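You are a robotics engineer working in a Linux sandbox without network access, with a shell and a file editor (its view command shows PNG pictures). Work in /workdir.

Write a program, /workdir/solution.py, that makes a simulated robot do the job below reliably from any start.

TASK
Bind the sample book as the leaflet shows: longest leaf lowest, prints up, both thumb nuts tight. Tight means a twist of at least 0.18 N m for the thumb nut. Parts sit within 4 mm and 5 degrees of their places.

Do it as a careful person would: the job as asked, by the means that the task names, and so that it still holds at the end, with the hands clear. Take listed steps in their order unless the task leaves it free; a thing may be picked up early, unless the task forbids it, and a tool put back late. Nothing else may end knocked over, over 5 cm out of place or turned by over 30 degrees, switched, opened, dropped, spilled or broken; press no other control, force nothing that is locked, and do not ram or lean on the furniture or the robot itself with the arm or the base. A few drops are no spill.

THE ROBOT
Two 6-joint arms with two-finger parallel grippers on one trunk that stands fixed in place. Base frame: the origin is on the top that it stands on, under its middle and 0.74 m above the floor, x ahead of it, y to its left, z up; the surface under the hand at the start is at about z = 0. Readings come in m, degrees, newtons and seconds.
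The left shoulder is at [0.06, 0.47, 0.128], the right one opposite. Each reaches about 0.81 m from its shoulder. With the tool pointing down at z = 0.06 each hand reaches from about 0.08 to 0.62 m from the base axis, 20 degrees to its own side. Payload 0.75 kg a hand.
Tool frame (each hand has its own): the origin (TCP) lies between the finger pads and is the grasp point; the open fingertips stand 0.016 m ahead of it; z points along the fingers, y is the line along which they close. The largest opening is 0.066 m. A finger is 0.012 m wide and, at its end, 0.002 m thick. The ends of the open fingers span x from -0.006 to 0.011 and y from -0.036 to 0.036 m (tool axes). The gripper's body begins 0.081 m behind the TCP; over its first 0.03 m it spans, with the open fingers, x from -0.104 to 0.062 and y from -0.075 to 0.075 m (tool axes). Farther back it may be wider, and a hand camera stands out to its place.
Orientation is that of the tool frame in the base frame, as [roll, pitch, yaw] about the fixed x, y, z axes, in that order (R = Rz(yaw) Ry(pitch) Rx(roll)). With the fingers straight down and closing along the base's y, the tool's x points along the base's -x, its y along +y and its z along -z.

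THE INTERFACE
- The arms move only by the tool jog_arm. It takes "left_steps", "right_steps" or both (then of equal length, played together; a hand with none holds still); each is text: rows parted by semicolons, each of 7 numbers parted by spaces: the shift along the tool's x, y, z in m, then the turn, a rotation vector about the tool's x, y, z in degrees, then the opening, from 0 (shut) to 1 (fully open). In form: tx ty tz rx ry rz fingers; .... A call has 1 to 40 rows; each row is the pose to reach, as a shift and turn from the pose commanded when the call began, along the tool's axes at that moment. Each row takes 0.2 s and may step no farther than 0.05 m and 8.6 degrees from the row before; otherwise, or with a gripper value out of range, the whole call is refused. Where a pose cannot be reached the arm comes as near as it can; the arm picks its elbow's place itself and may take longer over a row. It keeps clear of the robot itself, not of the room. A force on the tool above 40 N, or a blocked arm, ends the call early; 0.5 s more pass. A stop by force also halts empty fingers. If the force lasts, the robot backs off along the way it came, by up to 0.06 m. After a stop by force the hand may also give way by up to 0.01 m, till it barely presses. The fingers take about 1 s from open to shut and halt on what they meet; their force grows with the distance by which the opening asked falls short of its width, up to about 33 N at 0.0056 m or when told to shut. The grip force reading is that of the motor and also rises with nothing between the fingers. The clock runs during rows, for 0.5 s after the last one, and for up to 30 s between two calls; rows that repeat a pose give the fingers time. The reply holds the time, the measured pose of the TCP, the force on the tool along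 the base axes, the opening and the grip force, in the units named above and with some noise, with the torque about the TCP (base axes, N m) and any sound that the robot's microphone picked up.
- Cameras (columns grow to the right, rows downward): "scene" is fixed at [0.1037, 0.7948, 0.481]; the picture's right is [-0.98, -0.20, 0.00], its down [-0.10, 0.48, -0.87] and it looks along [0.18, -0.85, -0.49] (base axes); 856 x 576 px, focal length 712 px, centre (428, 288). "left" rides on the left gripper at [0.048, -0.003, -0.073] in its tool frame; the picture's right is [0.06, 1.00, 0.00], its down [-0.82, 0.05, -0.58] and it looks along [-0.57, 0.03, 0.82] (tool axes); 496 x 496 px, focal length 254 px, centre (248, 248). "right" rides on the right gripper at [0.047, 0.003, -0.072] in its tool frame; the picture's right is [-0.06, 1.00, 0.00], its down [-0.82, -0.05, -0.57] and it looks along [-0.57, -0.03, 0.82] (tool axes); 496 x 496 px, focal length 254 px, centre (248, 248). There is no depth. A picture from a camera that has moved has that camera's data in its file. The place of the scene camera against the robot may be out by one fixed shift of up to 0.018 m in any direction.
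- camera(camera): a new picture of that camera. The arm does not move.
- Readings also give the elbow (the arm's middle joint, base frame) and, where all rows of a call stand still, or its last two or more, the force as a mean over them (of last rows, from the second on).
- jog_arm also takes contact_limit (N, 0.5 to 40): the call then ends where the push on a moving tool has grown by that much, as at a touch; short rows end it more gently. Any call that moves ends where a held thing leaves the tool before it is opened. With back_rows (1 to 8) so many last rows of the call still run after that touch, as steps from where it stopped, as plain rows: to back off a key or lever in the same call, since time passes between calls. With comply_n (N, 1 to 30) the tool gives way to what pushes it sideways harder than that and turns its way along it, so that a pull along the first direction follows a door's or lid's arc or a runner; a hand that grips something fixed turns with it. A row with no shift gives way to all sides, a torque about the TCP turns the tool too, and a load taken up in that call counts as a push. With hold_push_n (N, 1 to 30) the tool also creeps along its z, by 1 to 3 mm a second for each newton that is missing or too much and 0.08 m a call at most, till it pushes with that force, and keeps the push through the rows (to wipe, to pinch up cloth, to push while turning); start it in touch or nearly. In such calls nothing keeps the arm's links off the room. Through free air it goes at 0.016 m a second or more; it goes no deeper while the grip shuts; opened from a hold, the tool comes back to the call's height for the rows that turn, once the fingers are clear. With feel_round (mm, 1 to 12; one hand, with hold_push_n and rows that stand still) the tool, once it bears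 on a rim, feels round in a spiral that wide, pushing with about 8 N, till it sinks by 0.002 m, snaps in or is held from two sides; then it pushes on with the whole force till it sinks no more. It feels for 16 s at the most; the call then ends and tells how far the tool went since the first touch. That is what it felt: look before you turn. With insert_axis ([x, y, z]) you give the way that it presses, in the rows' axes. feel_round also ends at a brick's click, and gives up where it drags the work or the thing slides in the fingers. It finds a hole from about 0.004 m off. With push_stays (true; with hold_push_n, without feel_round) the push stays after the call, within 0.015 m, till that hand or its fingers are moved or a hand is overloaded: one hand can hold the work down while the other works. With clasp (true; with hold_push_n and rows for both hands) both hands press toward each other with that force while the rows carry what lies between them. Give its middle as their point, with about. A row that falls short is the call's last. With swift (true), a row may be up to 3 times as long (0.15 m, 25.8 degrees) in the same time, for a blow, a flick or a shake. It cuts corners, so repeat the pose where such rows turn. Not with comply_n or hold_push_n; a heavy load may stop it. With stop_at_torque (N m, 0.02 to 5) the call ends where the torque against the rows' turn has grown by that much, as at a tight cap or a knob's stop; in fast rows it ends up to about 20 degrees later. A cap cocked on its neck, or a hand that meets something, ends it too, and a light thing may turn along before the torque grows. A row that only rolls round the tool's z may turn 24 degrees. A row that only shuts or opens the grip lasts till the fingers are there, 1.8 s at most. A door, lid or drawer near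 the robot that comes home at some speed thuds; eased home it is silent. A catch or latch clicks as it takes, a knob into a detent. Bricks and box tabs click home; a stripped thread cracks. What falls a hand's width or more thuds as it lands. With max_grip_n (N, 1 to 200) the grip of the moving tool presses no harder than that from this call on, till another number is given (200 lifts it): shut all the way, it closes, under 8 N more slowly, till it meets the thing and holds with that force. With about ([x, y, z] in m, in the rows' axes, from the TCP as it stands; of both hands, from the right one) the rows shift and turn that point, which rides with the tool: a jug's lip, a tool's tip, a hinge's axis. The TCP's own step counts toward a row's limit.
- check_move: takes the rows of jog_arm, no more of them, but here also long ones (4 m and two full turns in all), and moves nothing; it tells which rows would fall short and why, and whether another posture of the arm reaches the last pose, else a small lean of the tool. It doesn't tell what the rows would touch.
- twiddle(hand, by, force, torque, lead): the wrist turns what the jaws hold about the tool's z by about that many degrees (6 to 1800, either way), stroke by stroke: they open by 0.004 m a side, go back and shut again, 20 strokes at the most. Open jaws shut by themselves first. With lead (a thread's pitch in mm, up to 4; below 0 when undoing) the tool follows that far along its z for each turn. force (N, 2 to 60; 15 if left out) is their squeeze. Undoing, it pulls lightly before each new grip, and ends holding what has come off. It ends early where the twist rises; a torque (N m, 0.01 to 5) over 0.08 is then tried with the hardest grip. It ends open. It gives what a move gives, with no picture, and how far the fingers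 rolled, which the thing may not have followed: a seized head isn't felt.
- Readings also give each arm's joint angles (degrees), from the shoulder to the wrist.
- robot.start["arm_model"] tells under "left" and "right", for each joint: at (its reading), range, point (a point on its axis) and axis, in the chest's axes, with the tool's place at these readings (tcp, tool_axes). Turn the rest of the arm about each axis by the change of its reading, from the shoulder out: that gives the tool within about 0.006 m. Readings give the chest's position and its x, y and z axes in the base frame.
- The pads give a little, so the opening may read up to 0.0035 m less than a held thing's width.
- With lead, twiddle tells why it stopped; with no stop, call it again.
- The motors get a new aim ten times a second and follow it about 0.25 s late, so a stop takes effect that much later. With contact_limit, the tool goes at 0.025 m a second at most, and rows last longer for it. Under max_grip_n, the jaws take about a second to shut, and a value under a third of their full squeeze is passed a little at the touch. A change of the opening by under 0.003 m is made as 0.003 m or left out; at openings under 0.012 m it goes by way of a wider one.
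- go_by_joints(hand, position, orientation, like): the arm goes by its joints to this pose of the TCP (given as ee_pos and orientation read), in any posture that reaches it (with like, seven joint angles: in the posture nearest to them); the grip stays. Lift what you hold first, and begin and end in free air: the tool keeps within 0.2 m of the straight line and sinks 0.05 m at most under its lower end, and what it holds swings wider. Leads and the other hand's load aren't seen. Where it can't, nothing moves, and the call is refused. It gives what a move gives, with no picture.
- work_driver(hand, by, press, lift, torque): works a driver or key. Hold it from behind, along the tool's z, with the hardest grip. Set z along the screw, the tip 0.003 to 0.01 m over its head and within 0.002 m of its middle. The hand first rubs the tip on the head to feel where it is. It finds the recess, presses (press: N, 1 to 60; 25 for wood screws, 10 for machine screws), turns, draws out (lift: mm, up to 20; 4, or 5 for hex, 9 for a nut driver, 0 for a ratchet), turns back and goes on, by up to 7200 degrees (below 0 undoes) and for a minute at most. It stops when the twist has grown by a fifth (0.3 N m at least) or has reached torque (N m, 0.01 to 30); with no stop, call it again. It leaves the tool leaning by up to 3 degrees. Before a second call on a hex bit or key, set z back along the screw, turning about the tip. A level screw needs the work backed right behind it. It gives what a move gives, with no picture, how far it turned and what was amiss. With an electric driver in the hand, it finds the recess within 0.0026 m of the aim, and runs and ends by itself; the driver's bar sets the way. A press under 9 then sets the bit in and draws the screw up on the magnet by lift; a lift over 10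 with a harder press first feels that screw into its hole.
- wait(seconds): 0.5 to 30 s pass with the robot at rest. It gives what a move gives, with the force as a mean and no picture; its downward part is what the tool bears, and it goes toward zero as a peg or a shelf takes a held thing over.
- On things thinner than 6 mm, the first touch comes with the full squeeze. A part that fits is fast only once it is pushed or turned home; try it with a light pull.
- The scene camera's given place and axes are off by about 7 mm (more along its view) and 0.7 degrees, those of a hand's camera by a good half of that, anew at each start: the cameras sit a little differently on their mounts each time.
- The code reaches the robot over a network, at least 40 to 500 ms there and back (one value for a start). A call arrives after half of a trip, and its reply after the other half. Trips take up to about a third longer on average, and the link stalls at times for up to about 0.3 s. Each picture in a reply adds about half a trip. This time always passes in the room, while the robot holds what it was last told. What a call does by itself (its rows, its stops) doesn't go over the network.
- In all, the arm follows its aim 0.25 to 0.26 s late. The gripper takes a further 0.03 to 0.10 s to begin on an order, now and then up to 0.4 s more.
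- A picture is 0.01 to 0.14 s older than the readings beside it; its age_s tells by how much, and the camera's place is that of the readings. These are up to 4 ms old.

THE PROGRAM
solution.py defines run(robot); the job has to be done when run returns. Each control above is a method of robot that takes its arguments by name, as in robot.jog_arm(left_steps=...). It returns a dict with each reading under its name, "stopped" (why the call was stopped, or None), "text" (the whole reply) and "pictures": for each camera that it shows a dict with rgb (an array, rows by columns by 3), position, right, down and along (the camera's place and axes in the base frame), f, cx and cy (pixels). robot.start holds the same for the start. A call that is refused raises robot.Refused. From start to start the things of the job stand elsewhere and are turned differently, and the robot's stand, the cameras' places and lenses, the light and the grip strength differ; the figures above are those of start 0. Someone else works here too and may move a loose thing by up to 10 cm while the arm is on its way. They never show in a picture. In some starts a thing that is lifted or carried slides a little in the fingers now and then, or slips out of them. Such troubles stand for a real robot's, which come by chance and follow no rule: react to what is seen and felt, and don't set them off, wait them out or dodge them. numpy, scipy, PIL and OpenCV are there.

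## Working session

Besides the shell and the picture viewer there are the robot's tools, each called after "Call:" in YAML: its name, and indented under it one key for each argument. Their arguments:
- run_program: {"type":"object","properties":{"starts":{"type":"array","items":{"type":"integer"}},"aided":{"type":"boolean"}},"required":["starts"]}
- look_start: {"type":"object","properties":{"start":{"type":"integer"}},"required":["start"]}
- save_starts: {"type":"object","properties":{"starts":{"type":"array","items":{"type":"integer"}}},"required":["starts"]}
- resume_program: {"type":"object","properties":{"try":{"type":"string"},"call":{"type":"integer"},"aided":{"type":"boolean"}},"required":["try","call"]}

Start 0 reads:
time_s: 0.0
left_ee_pos: [0.3422, 0.0826, 0.2102]
left_orientation: [179.2, -0.6, 179.8]
left_ft_force: [-0.6, 0.1, 0.0]
left_wrist_torque: [-0.01, -0.01, 0.0]
left_gripper_width: 0.066
left_finger_force: 0.0
left_joint angles: [53.9, 26.1, 0.0, 56.6, 0.0, 98.4, 53.6]
left_elbow: [0.1691, 0.3201, 0.371]
right_ee_pos: [0.3059, -0.1759, 0.287]
right_orientation: [-179.2, -0.6, -179.7]
right_ft_force: [-0.2, -0.3, 0.7]
right_wrist_torque: [0.03, -0.01, -0.01]
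right_gripper_width: 0.066
right_finger_force: 0.1
right_joint angles: [50.1, 6.8, 0.0, 70.2, 0.0, 104.1, 49.8]
right_elbow: [0.121, -0.397, 0.4191]
chest position: [0.0001, 0.0001, 0.1279]
chest axes: [[1.0, 0.0004, 0.0], [-0.0004, 1.0, 0.0], [0.0, 0.0, 1.0]]
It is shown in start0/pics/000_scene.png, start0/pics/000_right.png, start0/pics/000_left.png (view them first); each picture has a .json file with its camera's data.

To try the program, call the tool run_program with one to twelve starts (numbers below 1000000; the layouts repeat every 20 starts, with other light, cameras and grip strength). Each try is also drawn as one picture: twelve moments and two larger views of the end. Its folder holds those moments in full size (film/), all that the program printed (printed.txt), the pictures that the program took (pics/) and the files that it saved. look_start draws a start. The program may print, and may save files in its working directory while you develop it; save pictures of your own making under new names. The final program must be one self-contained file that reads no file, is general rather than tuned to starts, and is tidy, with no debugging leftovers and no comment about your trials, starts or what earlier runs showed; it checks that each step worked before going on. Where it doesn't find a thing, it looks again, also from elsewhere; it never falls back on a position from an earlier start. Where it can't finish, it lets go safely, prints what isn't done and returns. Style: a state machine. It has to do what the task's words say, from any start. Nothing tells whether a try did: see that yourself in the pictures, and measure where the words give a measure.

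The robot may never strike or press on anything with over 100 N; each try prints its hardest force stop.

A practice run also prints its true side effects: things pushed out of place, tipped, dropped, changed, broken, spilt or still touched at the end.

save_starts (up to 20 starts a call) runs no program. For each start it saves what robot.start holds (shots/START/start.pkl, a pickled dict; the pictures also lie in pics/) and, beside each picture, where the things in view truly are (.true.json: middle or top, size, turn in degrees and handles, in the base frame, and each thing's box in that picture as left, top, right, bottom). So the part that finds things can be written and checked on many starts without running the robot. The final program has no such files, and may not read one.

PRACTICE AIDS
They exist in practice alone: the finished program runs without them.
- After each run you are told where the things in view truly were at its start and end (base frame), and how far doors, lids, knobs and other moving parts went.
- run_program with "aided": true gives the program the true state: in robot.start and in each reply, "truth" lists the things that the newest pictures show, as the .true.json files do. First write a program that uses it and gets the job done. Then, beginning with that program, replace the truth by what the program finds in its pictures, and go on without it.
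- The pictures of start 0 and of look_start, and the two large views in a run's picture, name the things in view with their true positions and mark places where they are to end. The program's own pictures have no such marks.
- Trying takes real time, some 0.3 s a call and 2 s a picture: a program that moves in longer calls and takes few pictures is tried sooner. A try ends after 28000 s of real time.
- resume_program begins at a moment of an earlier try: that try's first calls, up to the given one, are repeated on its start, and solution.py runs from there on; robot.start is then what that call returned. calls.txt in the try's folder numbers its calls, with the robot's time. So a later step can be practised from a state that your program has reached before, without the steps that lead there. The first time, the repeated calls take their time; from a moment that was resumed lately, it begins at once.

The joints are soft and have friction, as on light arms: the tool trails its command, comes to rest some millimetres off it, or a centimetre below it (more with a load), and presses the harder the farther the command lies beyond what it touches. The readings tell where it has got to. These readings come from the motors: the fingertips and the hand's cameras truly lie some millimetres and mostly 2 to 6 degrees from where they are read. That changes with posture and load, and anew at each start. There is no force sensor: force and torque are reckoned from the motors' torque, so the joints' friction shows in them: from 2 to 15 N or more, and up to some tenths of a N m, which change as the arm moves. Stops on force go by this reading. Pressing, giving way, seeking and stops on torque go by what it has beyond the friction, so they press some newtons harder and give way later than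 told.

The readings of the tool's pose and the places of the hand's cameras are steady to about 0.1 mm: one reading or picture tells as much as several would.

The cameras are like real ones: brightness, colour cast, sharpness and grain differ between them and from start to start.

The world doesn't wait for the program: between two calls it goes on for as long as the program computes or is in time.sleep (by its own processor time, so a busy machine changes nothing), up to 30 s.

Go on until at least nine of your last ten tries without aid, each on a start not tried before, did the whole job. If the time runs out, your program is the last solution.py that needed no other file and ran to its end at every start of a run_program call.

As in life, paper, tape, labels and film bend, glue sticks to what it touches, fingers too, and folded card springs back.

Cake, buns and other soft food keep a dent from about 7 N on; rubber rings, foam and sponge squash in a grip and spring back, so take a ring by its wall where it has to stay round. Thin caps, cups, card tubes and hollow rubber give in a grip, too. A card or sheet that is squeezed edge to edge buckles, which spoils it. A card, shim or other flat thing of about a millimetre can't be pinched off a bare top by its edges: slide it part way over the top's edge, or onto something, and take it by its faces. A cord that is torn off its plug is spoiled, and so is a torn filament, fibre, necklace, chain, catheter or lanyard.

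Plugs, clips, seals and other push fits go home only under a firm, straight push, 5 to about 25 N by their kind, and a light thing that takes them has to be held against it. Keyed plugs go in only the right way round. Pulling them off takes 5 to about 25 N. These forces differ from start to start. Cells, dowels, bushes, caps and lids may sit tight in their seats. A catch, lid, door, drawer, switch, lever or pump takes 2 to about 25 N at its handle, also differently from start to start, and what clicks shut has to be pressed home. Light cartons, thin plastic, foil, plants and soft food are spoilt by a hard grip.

```bash
cd /workdir; ls -laR . | head -50; cat start0/pics/*.json; nproc; free -g; python3 --version
```

```text
.:
total 16
drwxr-xr-x  4 agent agent 4096 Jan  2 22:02 .
drwxr-xr-x 22 root  root  4096 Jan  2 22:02 ..
drwxr-xr-x  2 agent agent 4096 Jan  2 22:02 pics
drwxr-xr-x  3 agent agent 4096 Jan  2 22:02 start0

./pics:
total 8
drwxr-xr-x 2 agent agent 4096 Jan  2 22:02 .
drwxr-xr-x 4 agent agent 4096 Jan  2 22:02 ..

./start0:
total 12
drwxr-xr-x 3 agent agent 4096 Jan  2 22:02 .
drwxr-xr-x 4 agent agent 4096 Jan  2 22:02 ..
drwxr-xr-x 2 agent agent 4096 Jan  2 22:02 pics

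./start0/pics:
total 1480
drwxr-xr-x 2 agent agent   4096 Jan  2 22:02 .
drwxr-xr-x 3 agent agent   4096 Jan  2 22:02 ..
-rw-r--r-- 1 agent agent    196 Jan  1  1970 000_left.json
-rw-r--r-- 1 agent agent 405160 Jan  1  1970 000_left.png
-rw-r--r-- 1 agent agent    200 Jan  1  1970 000_right.json
-rw-r--r-- 1 agent agent 365842 Jan  1  1970 000_right.png
-rw-r--r-- 1 agent agent    198 Jan  1  1970 000_scene.json
-rw-r--r-- 1 agent agent 718661 Jan  1  1970 000_scene.png
{"position": [0.2962, 0.0793, 0.2835], "right": [-0.0564, 0.9983, 0.015], "down": [0.8221, 0.0379, 0.5679], "along": [0.5664, 0.0443, -0.823], "f": 253.9, "cx": 248.0, "cy": 248.0, "age_s": 0.028}{"position": [0.2596, -0.1726, 0.3593], "right": [0.0535, 0.9984, -0.0141], "down": [0.8229, -0.0361, 0.5671], "along": [0.5657, -0.042, -0.8235], "f": 253.9, "cx": 248.0, "cy": 248.0, "age_s": 0.022}{"position": [0.1037, 0.7948, 0.481], "right": [-0.9792, -0.2028, 0.0], "down": [-0.0999, 0.4824, -0.8702], "along": [0.1765, -0.8521, -0.4927], "f": 712.5, "cx": 428.0, "cy": 288.0, "age_s": 0.046}2
               total        used        free      shared  buff/cache   available
Mem:               3           0           3           0           0           3
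Swap:              0           0           0
Python 3.13.15
```

View /workdir/start0/pics/000_scene.png

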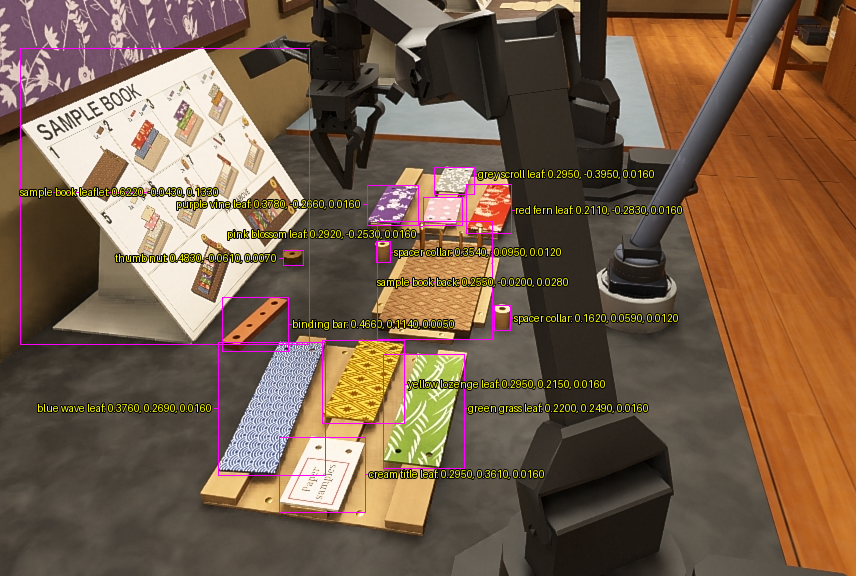

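View /workdir/start0/pics/000_right.png

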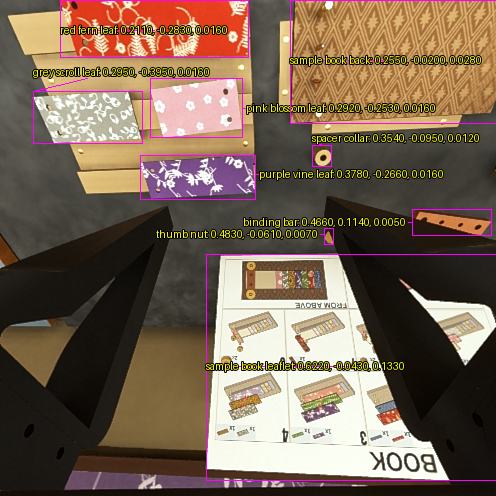

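View /workdir/start0/pics/000_left.png

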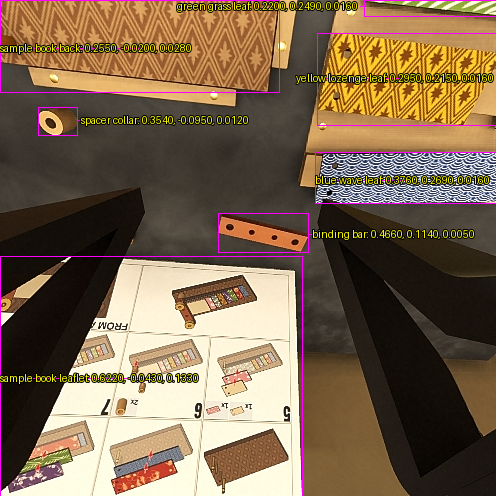

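Call:
save_starts:
  starts: [0,1,2,3,4,5,6,7,8,9,10,11,12,13,14,15,16,17,18,19]

```text
shots/0: start.pkl, pics/000_scene.true.json, pics/000_right.true.json, pics/000_left.true.json
shots/1: start.pkl, pics/000_scene.true.json, pics/000_right.true.json, pics/000_left.true.json
shots/2: start.pkl, pics/000_scene.true.json, pics/000_right.true.json, pics/000_left.true.json
shots/3: start.pkl, pics/000_scene.true.json, pics/000_right.true.json, pics/000_left.true.json
shots/4: start.pkl, pics/000_scene.true.json, pics/000_right.true.json, pics/000_left.true.json
shots/5: start.pkl, pics/000_scene.true.json, pics/000_right.true.json, pics/000_left.true.json
shots/6: start.pkl, pics/000_scene.true.json, pics/000_right.true.json, pics/000_left.true.json
shots/7: start.pkl, pics/000_scene.true.json, pics/000_right.true.json, pics/000_left.true.json
shots/8: start.pkl, pics/000_scene.true.json, pics/000_right.true.json, pics/000_left.true.json
shots/9: start.pkl, pics/000_scene.true.json, pics/000_right.true.json, pics/000_left.true.json
shots/10: start.pkl, pics/000_scene.true.json, pics/000_right.true.json, pics/000_left.true.json
shots/11: start.pkl, pics/000_scene.true.json, pics/000_right.true.json, pics/000_left.true.json
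shots/12: start.pkl, pics/000_scene.true.json, pics/000_right.true.json, pics/000_left.true.json
shots/13: start.pkl, pics/000_scene.true.json, pics/000_right.true.json, pics/000_left.true.json
shots/14: start.pkl, pics/000_scene.true.json, pics/000_right.true.json, pics/000_left.true.json
shots/15: start.pkl, pics/000_scene.true.json, pics/000_right.true.json, pics/000_left.true.json
shots/16: start.pkl, pics/000_scene.true.json, pics/000_right.true.json, pics/000_left.true.json
shots/17: start.pkl, pics/000_scene.true.json, pics/000_right.true.json, pics/000_left.true.json
shots/18: start.pkl, pics/000_scene.true.json, pics/000_right.true.json, pics/000_left.true.json
shots/19: start.pkl, pics/000_scene.true.json, pics/000_right.true.json, pics/000_left.true.json
```

Call:
look_start:
  start: 1

```text
time_s: 0.0
left_ee_pos: [0.341, 0.0897, 0.2104]
left_orientation: [179.3, -0.5, 179.8]
left_ft_force: [0.2, 0.2, -0.3]
left_wrist_torque: [-0.03, -0.02, -0.01]
left_gripper_width: 0.066
left_finger_force: 0.1
left_joint angles: [53.6, 24.4, 0.0, 59.2, 0.0, 97.3, 53.3]
left_elbow: [0.166, 0.3269, 0.3771]
right_ee_pos: [0.2754, -0.2205, 0.316]
right_orientation: [-179.6, -0.7, -179.8]
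right_ft_force: [0.7, 0.2, 0.7]
right_wrist_torque: [-0.01, -0.02, 0.03]
right_gripper_width: 0.066
right_finger_force: 0.0
right_joint angles: [49.0, -2.9, 0.0, 76.4, 0.3, 107.3, 48.9]
right_elbow: [0.0889, -0.4369, 0.431]
chest position: [-0.0, 0.0001, 0.1281]
chest axes: [[1.0, 0.0004, 0.0], [-0.0004, 1.0, 0.0], [0.0, 0.0, 1.0]]
pictures: runs/002_start1/pics/000_scene.png, runs/002_start1/pics/000_right.png, runs/002_start1/pics/000_left.png
```

```bash
cd /workdir; ls shots/0 shots/0/pics; cat shots/0/pics/000_scene.true.json; python3 -c "
import pickle
d=pickle.load(open('shots/0/start.pkl','rb'))
for k,v in d.items():
    if k!='pictures': print(k,':',v)
for k,v in d['pictures'].items(): print(k,{a:b for a,b in v.items() if a!='rgb'})
"
```

```text
shots/0:
pics
start.pkl

shots/0/pics:
000_left.json
000_left.png
000_left.true.json
000_right.json
000_right.png
000_right.true.json
000_scene.json
000_scene.png
000_scene.true.json
{"time_s": 0.0, "things": [{"name": "blue wave leaf", "centre": [0.376, 0.269, 0.016], "size": [0.212, 0.054, 0.003], "yaw": -84.0, "tilt": 0, "foot_top_z": [0.014, 0.017], "box": [218, 342, 325, 475]}, {"name": "red fern leaf", "centre": [0.211, -0.283, 0.016], "size": [0.194, 0.054, 0.003], "yaw": -93.0, "tilt": 0, "foot_top_z": [0.014, 0.017], "box": [466, 184, 511, 233]}, {"name": "green grass leaf", "centre": [0.22, 0.249, 0.016], "size": [0.176, 0.054, 0.003], "yaw": 91.0, "tilt": 0, "foot_top_z": [0.014, 0.017], "box": [383, 354, 464, 468]}, {"name": "purple vine leaf", "centre": [0.378, -0.266, 0.016], "size": [0.158, 0.054, 0.003], "yaw": -89.0, "tilt": 0, "foot_top_z": [0.014, 0.017], "box": [367, 185, 418, 225]}, {"name": "yellow lozenge leaf", "centre": [0.295, 0.215, 0.016], "size": [0.14, 0.054, 0.003], "yaw": -90.0, "tilt":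 0, "foot_top_z": [0.014, 0.017], "box": [322, 340, 404, 423]}, {"name": "grey scroll leaf", "centre": [0.295, -0.395, 0.016], "size": [0.122, 0.054, 0.003], "yaw": -90.0, "tilt": 0, "foot_top_z": [0.014, 0.017], "box": [434, 167, 474, 194]}, {"name": "pink blossom leaf", "centre": [0.292, -0.253, 0.016], "size": [0.104, 0.054, 0.003], "yaw": 93.0, "tilt": 0, "foot_top_z": [0.014, 0.017], "box": [423, 197, 462, 225]}, {"name": "cream title leaf", "centre": [0.295, 0.361, 0.016], "size": [0.086, 0.054, 0.003], "yaw": -90.0, "tilt": 0, "foot_top_z": [0.014, 0.017], "box": [279, 437, 365, 512]}, {"name": "binding bar", "centre": [0.466, 0.114, 0.005], "size": [0.024, 0.112, 0.01], "yaw": 170.0, "tilt": 0, "foot_top_z": [0.0, 0.01], "box": [222, 297, 288, 351]}, {"name": "spacer collar", "centre": [0.354, -0.095, 0.012], "size": [0.02, 0.02, 0.025], "yaw": 103.0, "tilt": 0, "foot_top_z": [0.0, 0.025], "box": [376, 241, 390, 262]}, {"name": "spacer collar", "centre": [0.162, 0.059, 0.012], "size": [0.02, 0.02, 0.025], "yaw": -29.0, "tilt": 0, "foot_top_z": [0.0, 0.025], "box": [494, 305, 510, 330]}, {"name": "thumb nut", "centre": [0.483, -0.061, 0.007], "size": [0.028, 0.028, 0.014], "yaw": 174.0, "tilt": 0, "foot_top_z": [0.0, 0.014], "box": [283, 250, 303, 265]}, {"name": "sample book back", "centre": [0.255, -0.02, 0.028], "size": [0.236, 0.116, 0.057], "yaw": -90.0, "tilt": 0, "foot_top_z": [0.0, 0.057], "box": [377, 221, 492, 339]}, {"name": "sample book leaflet", "centre": [0.622, -0.043, 0.133], "size": [0.42, 0.193, 0.265], "yaw": -90.0, "tilt": 0, "foot_top_z": [0.0, 0.265], "box": [20, 48, 309, 344]}]}stopped : None
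text : time_s: 0.0
left_ee_pos: [0.3422, 0.0826, 0.2102]
left_orientation: [179.2, -0.6, 179.8]
left_ft_force: [-0.6, 0.1, 0.0]
left_wrist_torque: [-0.01, -0.01, 0.0]
left_gripper_width: 0.066
left_finger_force: 0.0
left_joint angles: [53.9, 26.1, 0.0, 56.6, 0.0, 98.4, 53.6]
left_elbow: [0.1691, 0.3201, 0.371]
right_ee_pos: [0.3059, -0.1759, 0.287]
right_orientation: [-179.2, -0.6, -179.7]
right_ft_force: [-0.2, -0.3, 0.7]
right_wrist_torque: [0.03, -0.01, -0.01]
right_gripper_width: 0.066
right_finger_force: 0.1
right_joint angles: [50.1, 6.8, 0.0, 70.2, 0.0, 104.1, 49.8]
right_elbow: [0.121, -0.397, 0.4191]
chest position: [0.0001, 0.0001, 0.1279]
chest axes: [[1.0, 0.0004, 0.0], [-0.0004, 1.0, 0.0], [0.0, 0.0, 1.0]]
time_s : 0.0
left_ee_pos : [0.3422, 0.0826, 0.2102]
left_orientation : [179.2, -0.6, 179.8]
left_ft_force : [-0.6, 0.1, 0.0]
left_wrist_torque : [-0.01, -0.01, 0.0]
left_gripper_width : 0.066
left_finger_force : 0.0
left_joint angles : [53.9, 26.1, 0.0, 56.6, 0.0, 98.4, 53.6]
left_elbow : [0.1691, 0.3201, 0.371]
right_ee_pos : [0.3059, -0.1759, 0.287]
right_orientation : [-179.2, -0.6, -179.7]
right_ft_force : [-0.2, -0.3, 0.7]
right_wrist_torque : [0.03, -0.01, -0.01]
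right_gripper_width : 0.066
right_finger_force : 0.1
right_joint angles : [50.1, 6.8, 0.0, 70.2, 0.0, 104.1, 49.8]
right_elbow : [0.121, -0.397, 0.4191]
chest position : [0.0001, 0.0001, 0.1279]
chest axes : [[1.0, 0.0004, 0.0], [-0.0004, 1.0, 0.0], [0.0, 0.0, 1.0]]
arm_model : {'left': {'at': [53.92, 26.06, 0.0, 56.55, 0.02, 98.41, 53.63], 'range': [[-175.0, 175.0], [-104.0, 70.0], [0.0, 0.0], [2.0, 178.0], [-175.0, 175.0], [-105.0, 126.0], [-175.0, 175.0]], 'point': [[0.06, 0.47, -0.048], [0.06, 0.47, 0.0], [0.06, 0.47, 0.0], [0.1691, 0.3203, 0.2434], [0.2859, 0.16, 0.2691], [0.3444, 0.0798, 0.2819], [0.3432, 0.0813, 0.1772]], 'axis': [[0.0, 0.0, -1.0], [0.8082, 0.589, 0.0], [0.0, 0.0, 0.0], [0.8082, 0.589, 0.0], [-0.5841, 0.8014, -0.1286], [0.8082, 0.5889, -0.0004], [0.0109, -0.0142, 0.9998]], 'slides': [False, False, False, False, False, False, False], 'tcp': [0.3423, 0.0827, 0.0822], 'tool_axes': [[-0.9999, 0.0042, 0.0101], [0.0044, 0.9999, 0.0142], [-0.0101, 0.0142, -0.9998]]}, 'right': {'at': [50.11, 6.77, 0.0, 70.19, 0.01, 104.06, 49.75], 'range': [[-175.0, 175.0], [-104.0, 70.0], [0.0, 0.0], [2.0, 178.0], [-175.0, 175.0], [-105.0, 126.0], [-175.0, 175.0]], 'point': [[0.06, -0.47, -0.048], [0.06, -0.47, 0.0], [0.06, -0.47, 0.0], [0.1206, -0.3975, 0.2909], [0.2456, -0.248, 0.336], [0.3081, -0.1732, 0.3586], [0.3068, -0.1747, 0.2539]], 'axis': [[0.0, 0.0, 1.0], [-0.7673, 0.6413, 0.0], [0.0, 0.0, 0.0], [-0.7673, 0.6413, 0.0], [0.6248, 0.7475, 0.2256], [-0.7673, 0.6413, 0.0002], [-0.0117, -0.0136, -0.9998]], 'slides': [False, False, False, False, False, False, False], 'tcp': [0.3058, -0.1759, 0.1589], 'tool_axes': [[-0.9999, -0.0054, 0.0109], [-0.0056, 0.9999, -0.0135], [-0.0109, -0.0136, -0.9998]]}}
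scene {'position': array([0.1037, 0.7948, 0.481 ]), 'right': array([-0.9792, -0.2028,  0.    ]), 'down': array([-0.0999,  0.4824, -0.8702]), 'along': array([ 0.1765, -0.8521, -0.4927]), 'f': 712.5, 'cx': 428.0, 'cy': 288.0, 'age_s': 0.046}
right {'position': array([ 0.2596, -0.1726,  0.3593]), 'right': array([ 0.0535,  0.9984, -0.0141]), 'down': array([ 0.8229, -0.0361,  0.5671]), 'along': array([ 0.5657, -0.042 , -0.8235]), 'f': 253.9, 'cx': 248.0, 'cy': 248.0, 'age_s': 0.022}
left {'position': array([0.2962, 0.0793, 0.2835]), 'right': array([-0.0564,  0.9983,  0.015 ]), 'down': array([0.8221, 0.0379, 0.5679]), 'along': array([ 0.5664,  0.0443, -0.823 ]), 'f': 253.9, 'cx': 248.0, 'cy': 248.0, 'age_s': 0.028}
```

View /workdir/runs/002_start1/pics/000_scene.png

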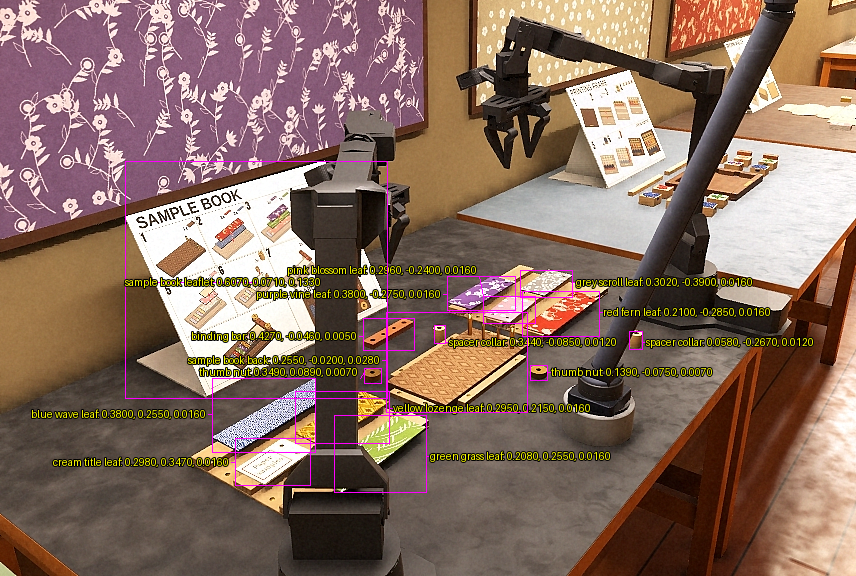

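View /workdir/shots/0/pics/000_scene.png

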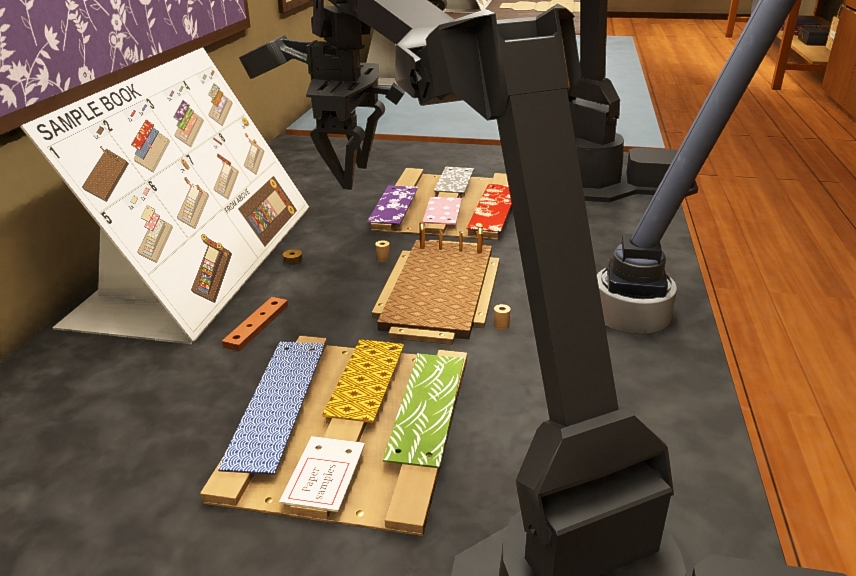

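```bash
cd /workdir; cat > tab.py <<'E'
import json,pickle
for s in range(20):
    T={}
    for c in ['scene','left','right']:
        for t in json.load(open(f'shots/{s}/pics/000_{c}.true.json'))['things']:
            k=(t['name'],tuple(t['centre']))
            T.setdefault(k,[t,[]])[1].append(c[0])
    d=pickle.load(open(f'shots/{s}/start.pkl','rb'))
    print('---',s,'L',d['left_ee_pos'],'R',d['right_ee_pos'],'cam',d['pictures']['scene']['position'],d['pictures']['scene']['f'],d['pictures']['left']['f'],d['pictures']['right']['f'], d['arm_model']['left']['point'][0])
    print('  '+' | '.join(f"{k[0].split()[0] if 'leaf' in k[0].split() else k[0].split()[-1]} {t['centre'][0]:.3f},{t['centre'][1]:.3f},{t['yaw']:.0f} {''.join(c)}" for k,(t,c) in sorted(T.items())))
E
python3 tab.py
python3 -c "
from PIL import Image
for j in range(2):
    W=Image.new('RGB',(856*2,576*2))
    for i in range(4):
        W.paste(Image.open(f'shots/{2+j*4+i}/pics/000_scene.png'),(856*(i%2),576*(i//2)))
    W.save(f'pics/m{j}.png')
"
```

```text
--- 0 L [0.3422, 0.0826, 0.2102] R [0.3059, -0.1759, 0.287] cam [0.1037 0.7948 0.481 ] 712.5 253.9 253.9 [0.06, 0.47, -0.048]
  bar 0.466,0.114,170 slr | blue 0.376,0.269,-84 slr | cream 0.295,0.361,-90 slr | green 0.220,0.249,91 slr | grey 0.295,-0.395,-90 slr | pink 0.292,-0.253,93 slr | purple 0.378,-0.266,-89 slr | red 0.211,-0.283,-93 slr | back 0.255,-0.020,-90 slr | leaflet 0.622,-0.043,-90 slr | collar 0.162,0.059,-29 slr | collar 0.354,-0.095,103 slr | nut 0.483,-0.061,174 slr | yellow 0.295,0.215,-90 slr
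--- 1 L [0.341, 0.0897, 0.2104] R [0.2754, -0.2205, 0.316] cam [-0.3928  0.9077  0.6417] 791.3 253.9 253.9 [0.06, 0.47, -0.048]
  bar 0.427,-0.046,0 slr | blue 0.380,0.255,-90 slr | cream 0.298,0.347,-88 slr | green 0.208,0.255,91 slr | grey 0.302,-0.390,-88 slr | pink 0.296,-0.240,95 slr | purple 0.380,-0.275,-90 slr | red 0.210,-0.285,-90 slr | back 0.255,-0.020,-90 slr | leaflet 0.607,0.071,-92 slr | collar 0.058,-0.267,123 slr | collar 0.344,-0.085,132 slr | nut 0.139,-0.075,51 slr | nut 0.349,0.089,49 slr | yellow 0.295,0.215,-90 slr
--- 2 L [0.2881, -0.0049, 0.209] R [0.3548, -0.3292, 0.2584] cam [-0.0382 -0.1811  1.0024] 743.9 253.9 253.9 [0.06, 0.47, -0.048]
  bar 0.142,-0.109,154 slr | blue 0.374,0.221,-86 slr | cream 0.290,0.312,-89 slr | green 0.220,0.225,90 slr | grey 0.291,-0.429,-91 slr | pink 0.292,-0.290,91 slr | purple 0.375,-0.354,-96 slr | red 0.210,-0.335,-90 slr | back 0.255,-0.070,-90 slr | leaflet 0.614,-0.046,-92 slr | collar 0.393,-0.129,109 slr | collar 0.471,-0.173,151 slr | nut 0.035,0.097,109 slr | nut 0.057,-0.068,150 slr | yellow 0.295,0.165,-90 slr
--- 3 L [0.2881, -0.0069, 0.2094] R [0.2988, -0.2937, 0.3323] cam [0.0539 0.7681 0.3056] 791.3 253.9 253.9 [0.06, 0.47, -0.048]
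  bar 0.484,-0.108,28 slr | blue 0.430,0.205,-90 slr | cream 0.345,0.311,-90 slr | green 0.259,0.187,90 slr | grey 0.345,-0.445,-90 slr | pink 0.345,-0.298,90 slr | purple 0.421,-0.354,-87 slr | red 0.260,-0.335,-90 slr | back 0.305,-0.070,-90 slr | leaflet 0.652,-0.153,-91 slr | collar 0.120,-0.262,-12 slr | collar 0.401,-0.157,169 slr | nut 0.206,-0.150,-174 slr | nut 0.497,0.081,-76 slr | yellow 0.340,0.177,-89 slr
--- 4 L [0.3516, 0.0227, 0.2127] R [0.3309, -0.2556, 0.288] cam [-0.1002 -1.1534  0.6424] 791.3 253.9 253.9 [0.06, 0.47, -0.048]
  bar 0.392,0.053,17 slr | blue 0.380,0.255,-90 slr | cream 0.295,0.361,-90 slr | green 0.217,0.234,89 slr | grey 0.292,-0.395,-90 slr | pink 0.295,-0.248,90 slr | purple 0.380,-0.275,-90 slr | red 0.210,-0.285,-90 slr | back 0.255,-0.020,-90 slr | leaflet 0.619,-0.003,-90 slr | collar 0.436,-0.096,152 slr | nut 0.125,0.273,-170 slr | nut 0.138,0.086,-174 slr | yellow 0.295,0.215,-90 slr
--- 5 L [0.3942, 0.4708, 0.2025] R [0.2989, -0.3731, 0.3088] cam [-0.6036 -0.9283  0.7161] 791.3 253.9 253.9 [0.06, 0.47, -0.048]
  bar 0.346,-0.079,54 slr | blue 0.325,0.266,-92 slr | cream 0.245,0.361,-90 slr | green 0.170,0.269,91 slr | grey 0.246,-0.387,-91 slr | pink 0.245,-0.248,90 slr | purple 0.332,-0.309,-93 slr | red 0.160,-0.285,-90 slr | leaflet 0.545,0.061,-92 slr | collar 0.091,-0.008,-2 slr | collar 0.339,-0.164,-87 slr | nut 0.307,0.057,162 slr | nut 0.367,-0.497,149 slr | yellow 0.245,0.215,-90 slr
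--- 6 L [0.3514, 0.0261, 0.2095] R [0.3369, -0.247, 0.2505] cam [ 0.0669 -0.8724  0.5073] 706.1 253.9 253.9 [0.06, 0.47, -0.048]
  bar 0.450,-0.054,137 slr | blue 0.425,0.231,-89 slr | cream 0.345,0.311,-90 slr | green 0.260,0.190,90 slr | grey 0.350,-0.449,-89 slr | pink 0.344,-0.309,96 slr | purple 0.430,-0.325,-90 slr | red 0.260,-0.335,-90 slr | back 0.305,-0.070,-90 slr | leaflet 0.657,-0.085,-89 slr | collar 0.181,0.176,-28 slr | collar 0.501,0.025,-174 slr | nut 0.456,0.055,92 slr | nut 0.479,-0.182,61 slr | yellow 0.345,0.165,-90 slr
--- 7 L [0.3686, 0.1957, 0.2113] R [0.2777, -0.0764, 0.2609] cam [ 0.1307 -0.8381  0.4591] 791.3 253.9 253.9 [0.06, 0.47, -0.048]
  bar 0.498,0.091,-170 slr | blue 0.430,0.305,-90 slr | cream 0.346,0.409,-92 slr | green 0.261,0.316,85 slr | grey 0.340,-0.360,-88 slr | pink 0.343,-0.206,89 slr | purple 0.429,-0.247,-90 slr | red 0.261,-0.239,-87 slr | back 0.305,0.030,-90 slr | leaflet 0.640,0.013,-88 slr | collar 0.169,0.149,89 slr | collar 0.438,-0.078,16 slr | nut 0.417,0.104,-121 slr | nut 0.569,0.282,-112 slr | yellow 0.346,0.274,-94 slr
--- 8 L [0.3051, 0.1772, 0.2843] R [0.3215, -0.1449, 0.2405] cam [-0.2071 -1.085   0.6357] 791.3 253.9 253.9 [0.06, 0.47, -0.048]
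  bar 0.418,-0.033,-170 slr | blue 0.432,0.334,-87 slr | cream 0.344,0.412,-93 slr | green 0.260,0.290,90 slr | grey 0.342,-0.341,-94 slr | pink 0.339,-0.201,90 slr | purple 0.430,-0.238,-92 slr | red 0.263,-0.238,-89 slr | back 0.305,0.030,-90 slr | leaflet 0.659,-0.065,-92 slr | collar 0.080,0.095,-95 slr | collar 0.516,-0.112,131 slr | nut 0.199,0.080,-84 slr | nut 0.401,0.058,-169 slr | yellow 0.345,0.265,-90 slr
--- 9 L [0.3964, 0.4699, 0.2877] R [0.3521, -0.3164, 0.293] cam [0.1038 0.9205 0.4551] 791.3 253.9 253.9 [0.06, 0.47, -0.048]
  bar 0.408,0.033,176 slr | blue 0.319,0.252,-90 slr | cream 0.245,0.361,-90 slr | green 0.158,0.231,93 slr | grey 0.245,-0.395,-90 slr | pink 0.243,-0.240,92 slr | purple 0.331,-0.274,-94 slr | red 0.160,-0.285,-90 slr | back 0.205,-0.020,-90 slr | collar 0.035,0.100,158 slr | collar 0.108,-0.080,-38 slr | nut 0.035,-0.168,95 slr | nut 0.092,0.054,-111 slr | yellow 0.245,0.215,-90 slr
--- 10 L [0.3278, 0.1293, 0.211] R [0.3398, -0.096, 0.2394] cam [-0.3798 -0.5985  0.4373] 791.3 253.9 253.9 [0.06, 0.47, -0.048]
  bar 0.373,-0.056,161 slr | blue 0.317,0.309,-92 slr | cream 0.245,0.411,-90 slr | green 0.167,0.286,91 slr | grey 0.245,-0.345,-90 slr | pink 0.240,-0.186,89 slr | purple 0.322,-0.239,-86 slr | red 0.160,-0.235,-90 slr | back 0.205,0.030,-90 slr | leaflet 0.547,-0.002,-89 slr | collar 0.400,0.167,155 slr | collar 0.401,0.114,-159 slr | nut 0.321,0.034,-73 slr | nut 0.325,0.134,-59 slr | yellow 0.245,0.265,-90 slr
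--- 11 L [0.3452, 0.0668, 0.2099] R [0.2996, -0.1872, 0.2769] cam [ 0.0745 -0.9102  0.3766] 727.0 253.9 253.9 [0.06, 0.47, -0.048]
  bar 0.443,0.004,20 slr | blue 0.372,0.215,-88 slr | cream 0.295,0.311,-90 slr | green 0.215,0.193,95 slr | grey 0.295,-0.434,-89 slr | pink 0.293,-0.302,89 slr | purple 0.386,-0.312,-89 slr | red 0.210,-0.335,-90 slr | back 0.255,-0.070,-90 slr | leaflet 0.614,-0.138,-88 slr | collar 0.379,0.042,63 slr | collar 0.464,-0.301,-131 slr | nut 0.369,-0.100,-32 slr | nut 0.507,0.153,-152 slr | yellow 0.295,0.165,-90 slr
--- 12 L [0.2956, 0.194, 0.3048] R [0.2774, -0.0776, 0.2567] cam [ 0.119  -0.791   0.3399] 791.3 253.9 253.9 [0.06, 0.47, -0.048]
  bar 0.502,-0.073,31 slr | blue 0.429,0.367,-93 slr | cream 0.349,0.445,-86 slr | green 0.264,0.336,88 slr | grey 0.341,-0.306,-88 slr | pink 0.346,-0.167,89 slr | purple 0.428,-0.179,-95 slr | red 0.260,-0.185,-90 slr | back 0.305,0.080,-90 slr | leaflet 0.660,0.113,-89 slr | collar 0.415,0.094,141 slr | collar 0.444,0.027,-30 slr | nut 0.187,0.055,-56 slr | nut 0.427,0.173,167 slr | yellow 0.349,0.314,-90 slr
--- 13 L [0.3323, 0.1151, 0.211] R [0.304, -0.1777, 0.2404] cam [-0.2828  1.0722  0.5751] 791.3 253.9 253.9 [0.06, 0.47, -0.048]
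  bar 0.108,-0.072,-1 slr | blue 0.375,0.316,-87 slr | cream 0.295,0.411,-90 slr | green 0.216,0.311,86 slr | grey 0.295,-0.345,-90 slr | pink 0.293,-0.186,90 slr | purple 0.380,-0.251,-88 slr | red 0.210,-0.235,-90 slr | back 0.255,0.030,-90 slr | leaflet 0.594,-0.016,-90 slr | collar 0.129,-0.167,54 slr | collar 0.435,0.127,-52 slr | nut 0.378,0.147,-133 slr | nut 0.455,-0.271,123 slr | yellow 0.298,0.278,-91 slr
--- 14 L [0.3002, 0.186, 0.2442] R [0.3269, -0.1312, 0.2113] cam [-0.3369 -0.5793  0.4871] 791.3 253.9 253.9 [0.06, 0.47, -0.048]
  bar 0.368,0.098,29 slr | blue 0.380,0.355,-90 slr | cream 0.300,0.452,-88 slr | green 0.210,0.346,94 slr | grey 0.295,-0.295,-90 slr | pink 0.288,-0.150,91 slr | purple 0.377,-0.202,-92 slr | red 0.210,-0.185,-90 slr | back 0.255,0.080,-90 slr | leaflet 0.600,0.029,-92 slr | collar 0.147,-0.039,157 slr | collar 0.392,0.011,-175 slr | nut 0.150,0.095,118 slr | nut 0.464,0.163,110 slr | yellow 0.299,0.323,-89 slr
--- 15 L [0.3395, 0.0949, 0.2099] R [0.3472, -0.2297, 0.246] cam [-0.3346  0.5678  0.5387] 791.3 253.9 253.9 [0.06, 0.47, -0.048]
  bar 0.381,0.029,-155 slr | blue 0.380,0.255,-90 slr | cream 0.289,0.347,-92 slr | green 0.210,0.240,90 slr | grey 0.295,-0.395,-90 slr | pink 0.290,-0.246,92 slr | purple 0.380,-0.275,-90 slr | red 0.210,-0.285,-90 slr | back 0.255,-0.020,-90 slr | leaflet 0.610,-0.044,-88 slr | collar 0.169,-0.055,79 slr | collar 0.453,-0.122,85 slr | nut 0.140,-0.106,-148 slr | nut 0.462,0.013,154 slr | yellow 0.295,0.215,-90 slr
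--- 16 L [0.3288, 0.1268, 0.2107] R [0.323, -0.1412, 0.2111] cam [0.0229 0.8619 0.4028] 763.6 253.9 253.9 [0.06, 0.47, -0.048]
  bar 0.504,0.285,1 slr | blue 0.419,0.301,-89 slr | cream 0.345,0.411,-90 slr | green 0.274,0.331,91 slr | grey 0.342,-0.345,-95 slr | pink 0.349,-0.197,90 slr | purple 0.425,-0.250,-94 slr | red 0.260,-0.235,-90 slr | back 0.305,0.030,-90 slr | leaflet 0.657,0.081,-89 slr | collar 0.211,0.182,-34 slr | collar 0.415,-0.085,78 slr | nut 0.458,0.012,15 slr | yellow 0.345,0.265,-90 slr
--- 17 L [0.3218, 0.1443, 0.2637] R [0.3133, -0.1632, 0.2608] cam [ 0.171  -0.8618  0.3224] 791.3 253.9 253.9 [0.06, 0.47, -0.048]
  bar 0.501,0.216,-179 slr | blue 0.430,0.305,-90 slr | cream 0.342,0.403,-84 slr | green 0.260,0.285,92 slr | grey 0.343,-0.343,-94 slr | pink 0.345,-0.198,90 slr | purple 0.426,-0.270,-83 slr | red 0.260,-0.235,-90 slr | back 0.305,0.030,-90 slr | leaflet 0.671,-0.008,-90 slr | collar 0.182,-0.086,136 slr | collar 0.529,-0.032,-74 slr | nut 0.407,-0.016,-18 slr | nut 0.408,0.066,-15 slr | yellow 0.342,0.271,-91 slr
--- 18 L [0.3475, 0.0591, 0.21] R [0.3614, -0.2077, 0.2107] cam [-0.3183 -0.583   0.4902] 791.3 253.9 253.9 [0.06, 0.47, -0.048]
  bar 0.326,0.009,-17 slr | blue 0.321,0.324,-93 slr | cream 0.245,0.411,-90 slr | green 0.159,0.309,91 slr | grey 0.248,-0.339,-88 slr | pink 0.250,-0.188,92 slr | purple 0.336,-0.263,-92 slr | red 0.160,-0.235,-90 slr | back 0.205,0.030,-90 slr | leaflet 0.549,0.004,-92 slr | collar 0.312,0.098,-137 slr | collar 0.405,-0.003,166 slr | nut 0.413,0.119,8 slr | nut 0.510,-0.252,107 slr | yellow 0.241,0.281,-92 slr
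--- 19 L [0.3512, 0.0331, 0.2097] R [0.2769, -0.2196, 0.3197] cam [-0.2957  0.5392  0.4824] 791.3 253.9 253.9 [0.06, 0.47, -0.048]
  bar 0.360,-0.046,17 slr | blue 0.378,0.214,-92 slr | cream 0.300,0.298,-90 slr | green 0.219,0.201,89 slr | grey 0.303,-0.437,-90 slr | pink 0.295,-0.298,90 slr | purple 0.385,-0.345,-89 slr | red 0.209,-0.346,-91 slr | back 0.255,-0.070,-90 slr | leaflet 0.602,-0.105,-88 slr | collar 0.453,-0.233,65 slr | collar 0.482,-0.348,-16 slr | nut 0.108,0.078,-105 slr | nut 0.459,0.047,148 slr | yellow 0.295,0.165,-90 slr
```

View /workdir/pics/m0.png

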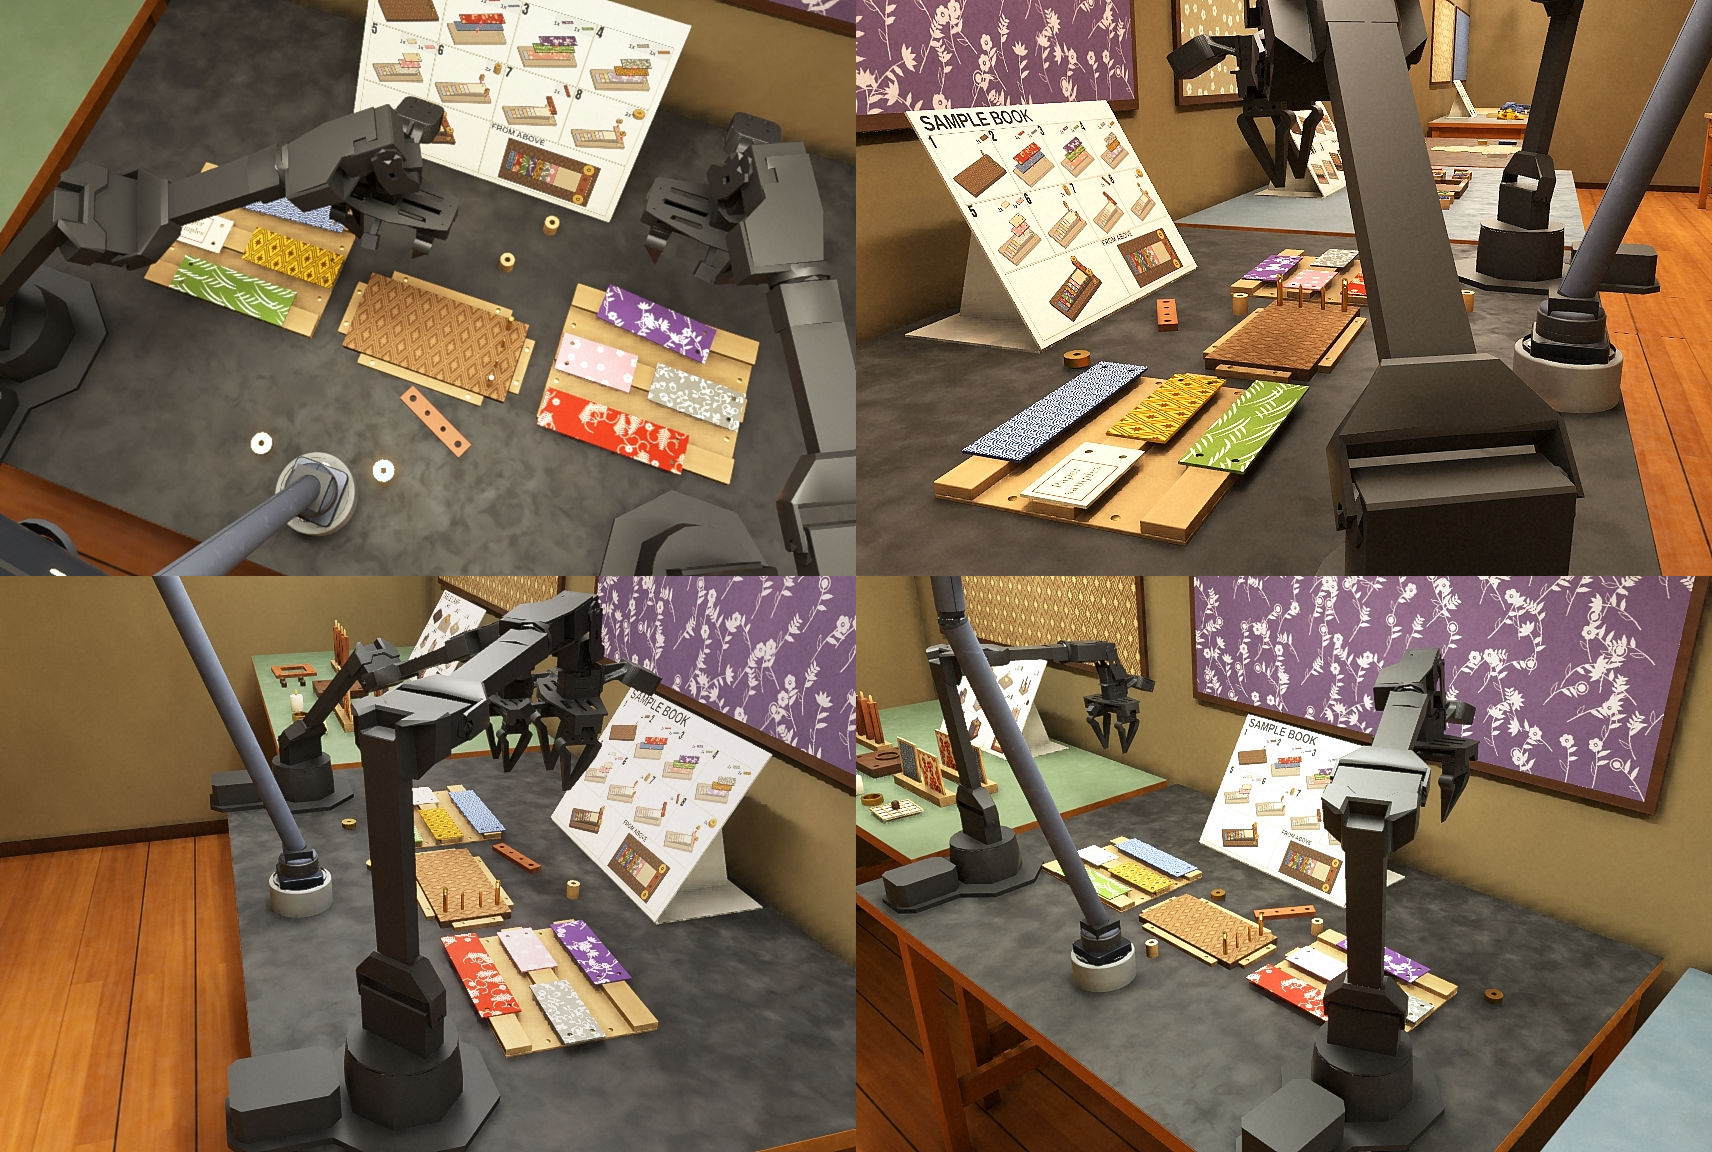

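```bash
cd /workdir; mkdir -p dev; cat > dev/base.py <<'E'
import numpy as np, pickle, os, time
from scipy.spatial.transform import Rotation as Rot
def Rof(o): return Rot.from_euler('xyz',o,degrees=True).as_matrix()
def down(yaw,pitch=0):
    # yaw: direction (deg) in which the camera looks over the table (tool -x)
    return Rot.from_euler('z',yaw,degrees=True).as_matrix()@np.diag([-1.,1,-1])@Rot.from_euler('y',pitch,degrees=True).as_matrix()
class Bot:
    def __init__(s,robot):
        s.r=robot; s.last=robot.start; s.log=[]
        s.cmd={h:(np.array(s.last[h+'_ee_pos'],float),Rof(s.last[h+'_orientation'])) for h in('left','right')}
        s.g={'left':1.,'right':1.}
    def pose(s,h): return np.array(s.last[h+'_ee_pos'],float),Rof(s.last[h+'_orientation'])
    def move(s,h,p,R=None,g=None,step=0.03,ang=8,hold=0,**kw):
        p0,R0=s.cmd[h]; p=np.array(p,float); R=R0 if R is None else R
        if g is not None: s.g[h]=g
        d=R0.T@(p-p0); w=Rot.from_matrix(R0.T@R).as_rotvec(degrees=True)
        n=int(max(1,np.ceil(np.linalg.norm(d)/step),np.ceil(np.linalg.norm(w)/ang)))
        rows=[np.r_[d*k/n,w*k/n,s.g[h]] for k in range(1,n+1)]; rows+=[rows[-1]]*hold
        t=time.time()
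        s.last=s.r.jog_arm(**{h+'_steps':'; '.join(' '.join('%.5f'%v for v in r) for r in rows)},**kw)
        s.cmd[h]=(p,R)
        q,Q=s.pose(h)
        print('move',h,p.round(4),'err mm',((q-p)*1000).round(1),'deg',Rot.from_matrix(Q@R.T).as_rotvec(degrees=True).round(2),'F',s.last[h+'_ft_force'],'w',s.last[h+'_gripper_width'],s.last[h+'_finger_force'],'stop',s.last['stopped'],'t',s.last['time_s'],list(s.last.get('pictures',{})),'real %.1f'%(time.time()-t))
        return s.last
    def snap(s,c,tag=''):
        t=time.time()
        r=s.r.camera(camera=c); s.log.append((tag,c,r)); print('snap',len(s.log)-1,tag,c,'real %.1f'%(time.time()-t)); return r
    def save(s): pickle.dump(s.log,open('log.pkl','wb'))
E
cat > dev/e1.py <<'E'
def run(robot):
    print(os.getcwd(), os.path.exists('/workdir/dev'))
    b=Bot(robot)
    T={t['name']:t for t in robot.start['truth']} if isinstance(robot.start['truth'],list) else robot.start['truth']
    print(robot.start['truth'])
    r=b.move('left',[0.30,0.30,0.25],down(0))
    print(r['text']); print(r.keys())
    b.move('right',[0.46,-0.04,0.23],down(0,-15)); r=b.snap('right','leaflet'); print(r['text']); print(r.keys())
    b.move('right',[0.50,-0.12,0.18],down(0,-15)); b.snap('right','leaflet')
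    b.move('right',[0.50,0.05,0.18],down(0,-15)); b.snap('right','leaflet')
    b.move('right',[0.49,-0.12,0.12],down(0,-15)); b.snap('right','leaflet')
    b.move('right',[0.49,0.04,0.12],down(0,-15)); b.snap('right','leaflet')
    b.move('right',[0.255,-0.09,0.15],down(90)); b.snap('right','book')
    b.move('right',[0.255,-0.09,0.085],down(90)); b.snap('right','book')
    b.move('right',[0.255,-0.09,0.085],down(90),g=0,hold=5); b.snap('right','book')
    b.move('right',[0.255,-0.12,0.085],down(0),g=1,hold=5); b.snap('right','book')
    b.move('right',[0.255,-0.09,0.085],down(-90)); b.snap('right','book')
    b.move('right',[0.255,-0.17,0.06],down(-90)); 
    b.move('right',[0.255,-0.17,0.06],down(0)); 
    b.move('right',[0.255,-0.17,0.06],down(90)); b.snap('right','book')
    b.move('right',[0.292,-0.23,0.06],down(90)); b.snap('right','leaf')
    b.move('right',[0.354,-0.095,0.06],down(0)); b.snap('right','collar')
    b.move('right',[0.483,-0.061,0.05],down(0)); b.snap('right','nut')
    b.move('right',[0.466,0.114,0.05],down(0)); b.snap('right','bar')
    b.snap('scene')
    b.save()
E
cat dev/base.py dev/e1.py > solution.py
```

```text
(no output)
```

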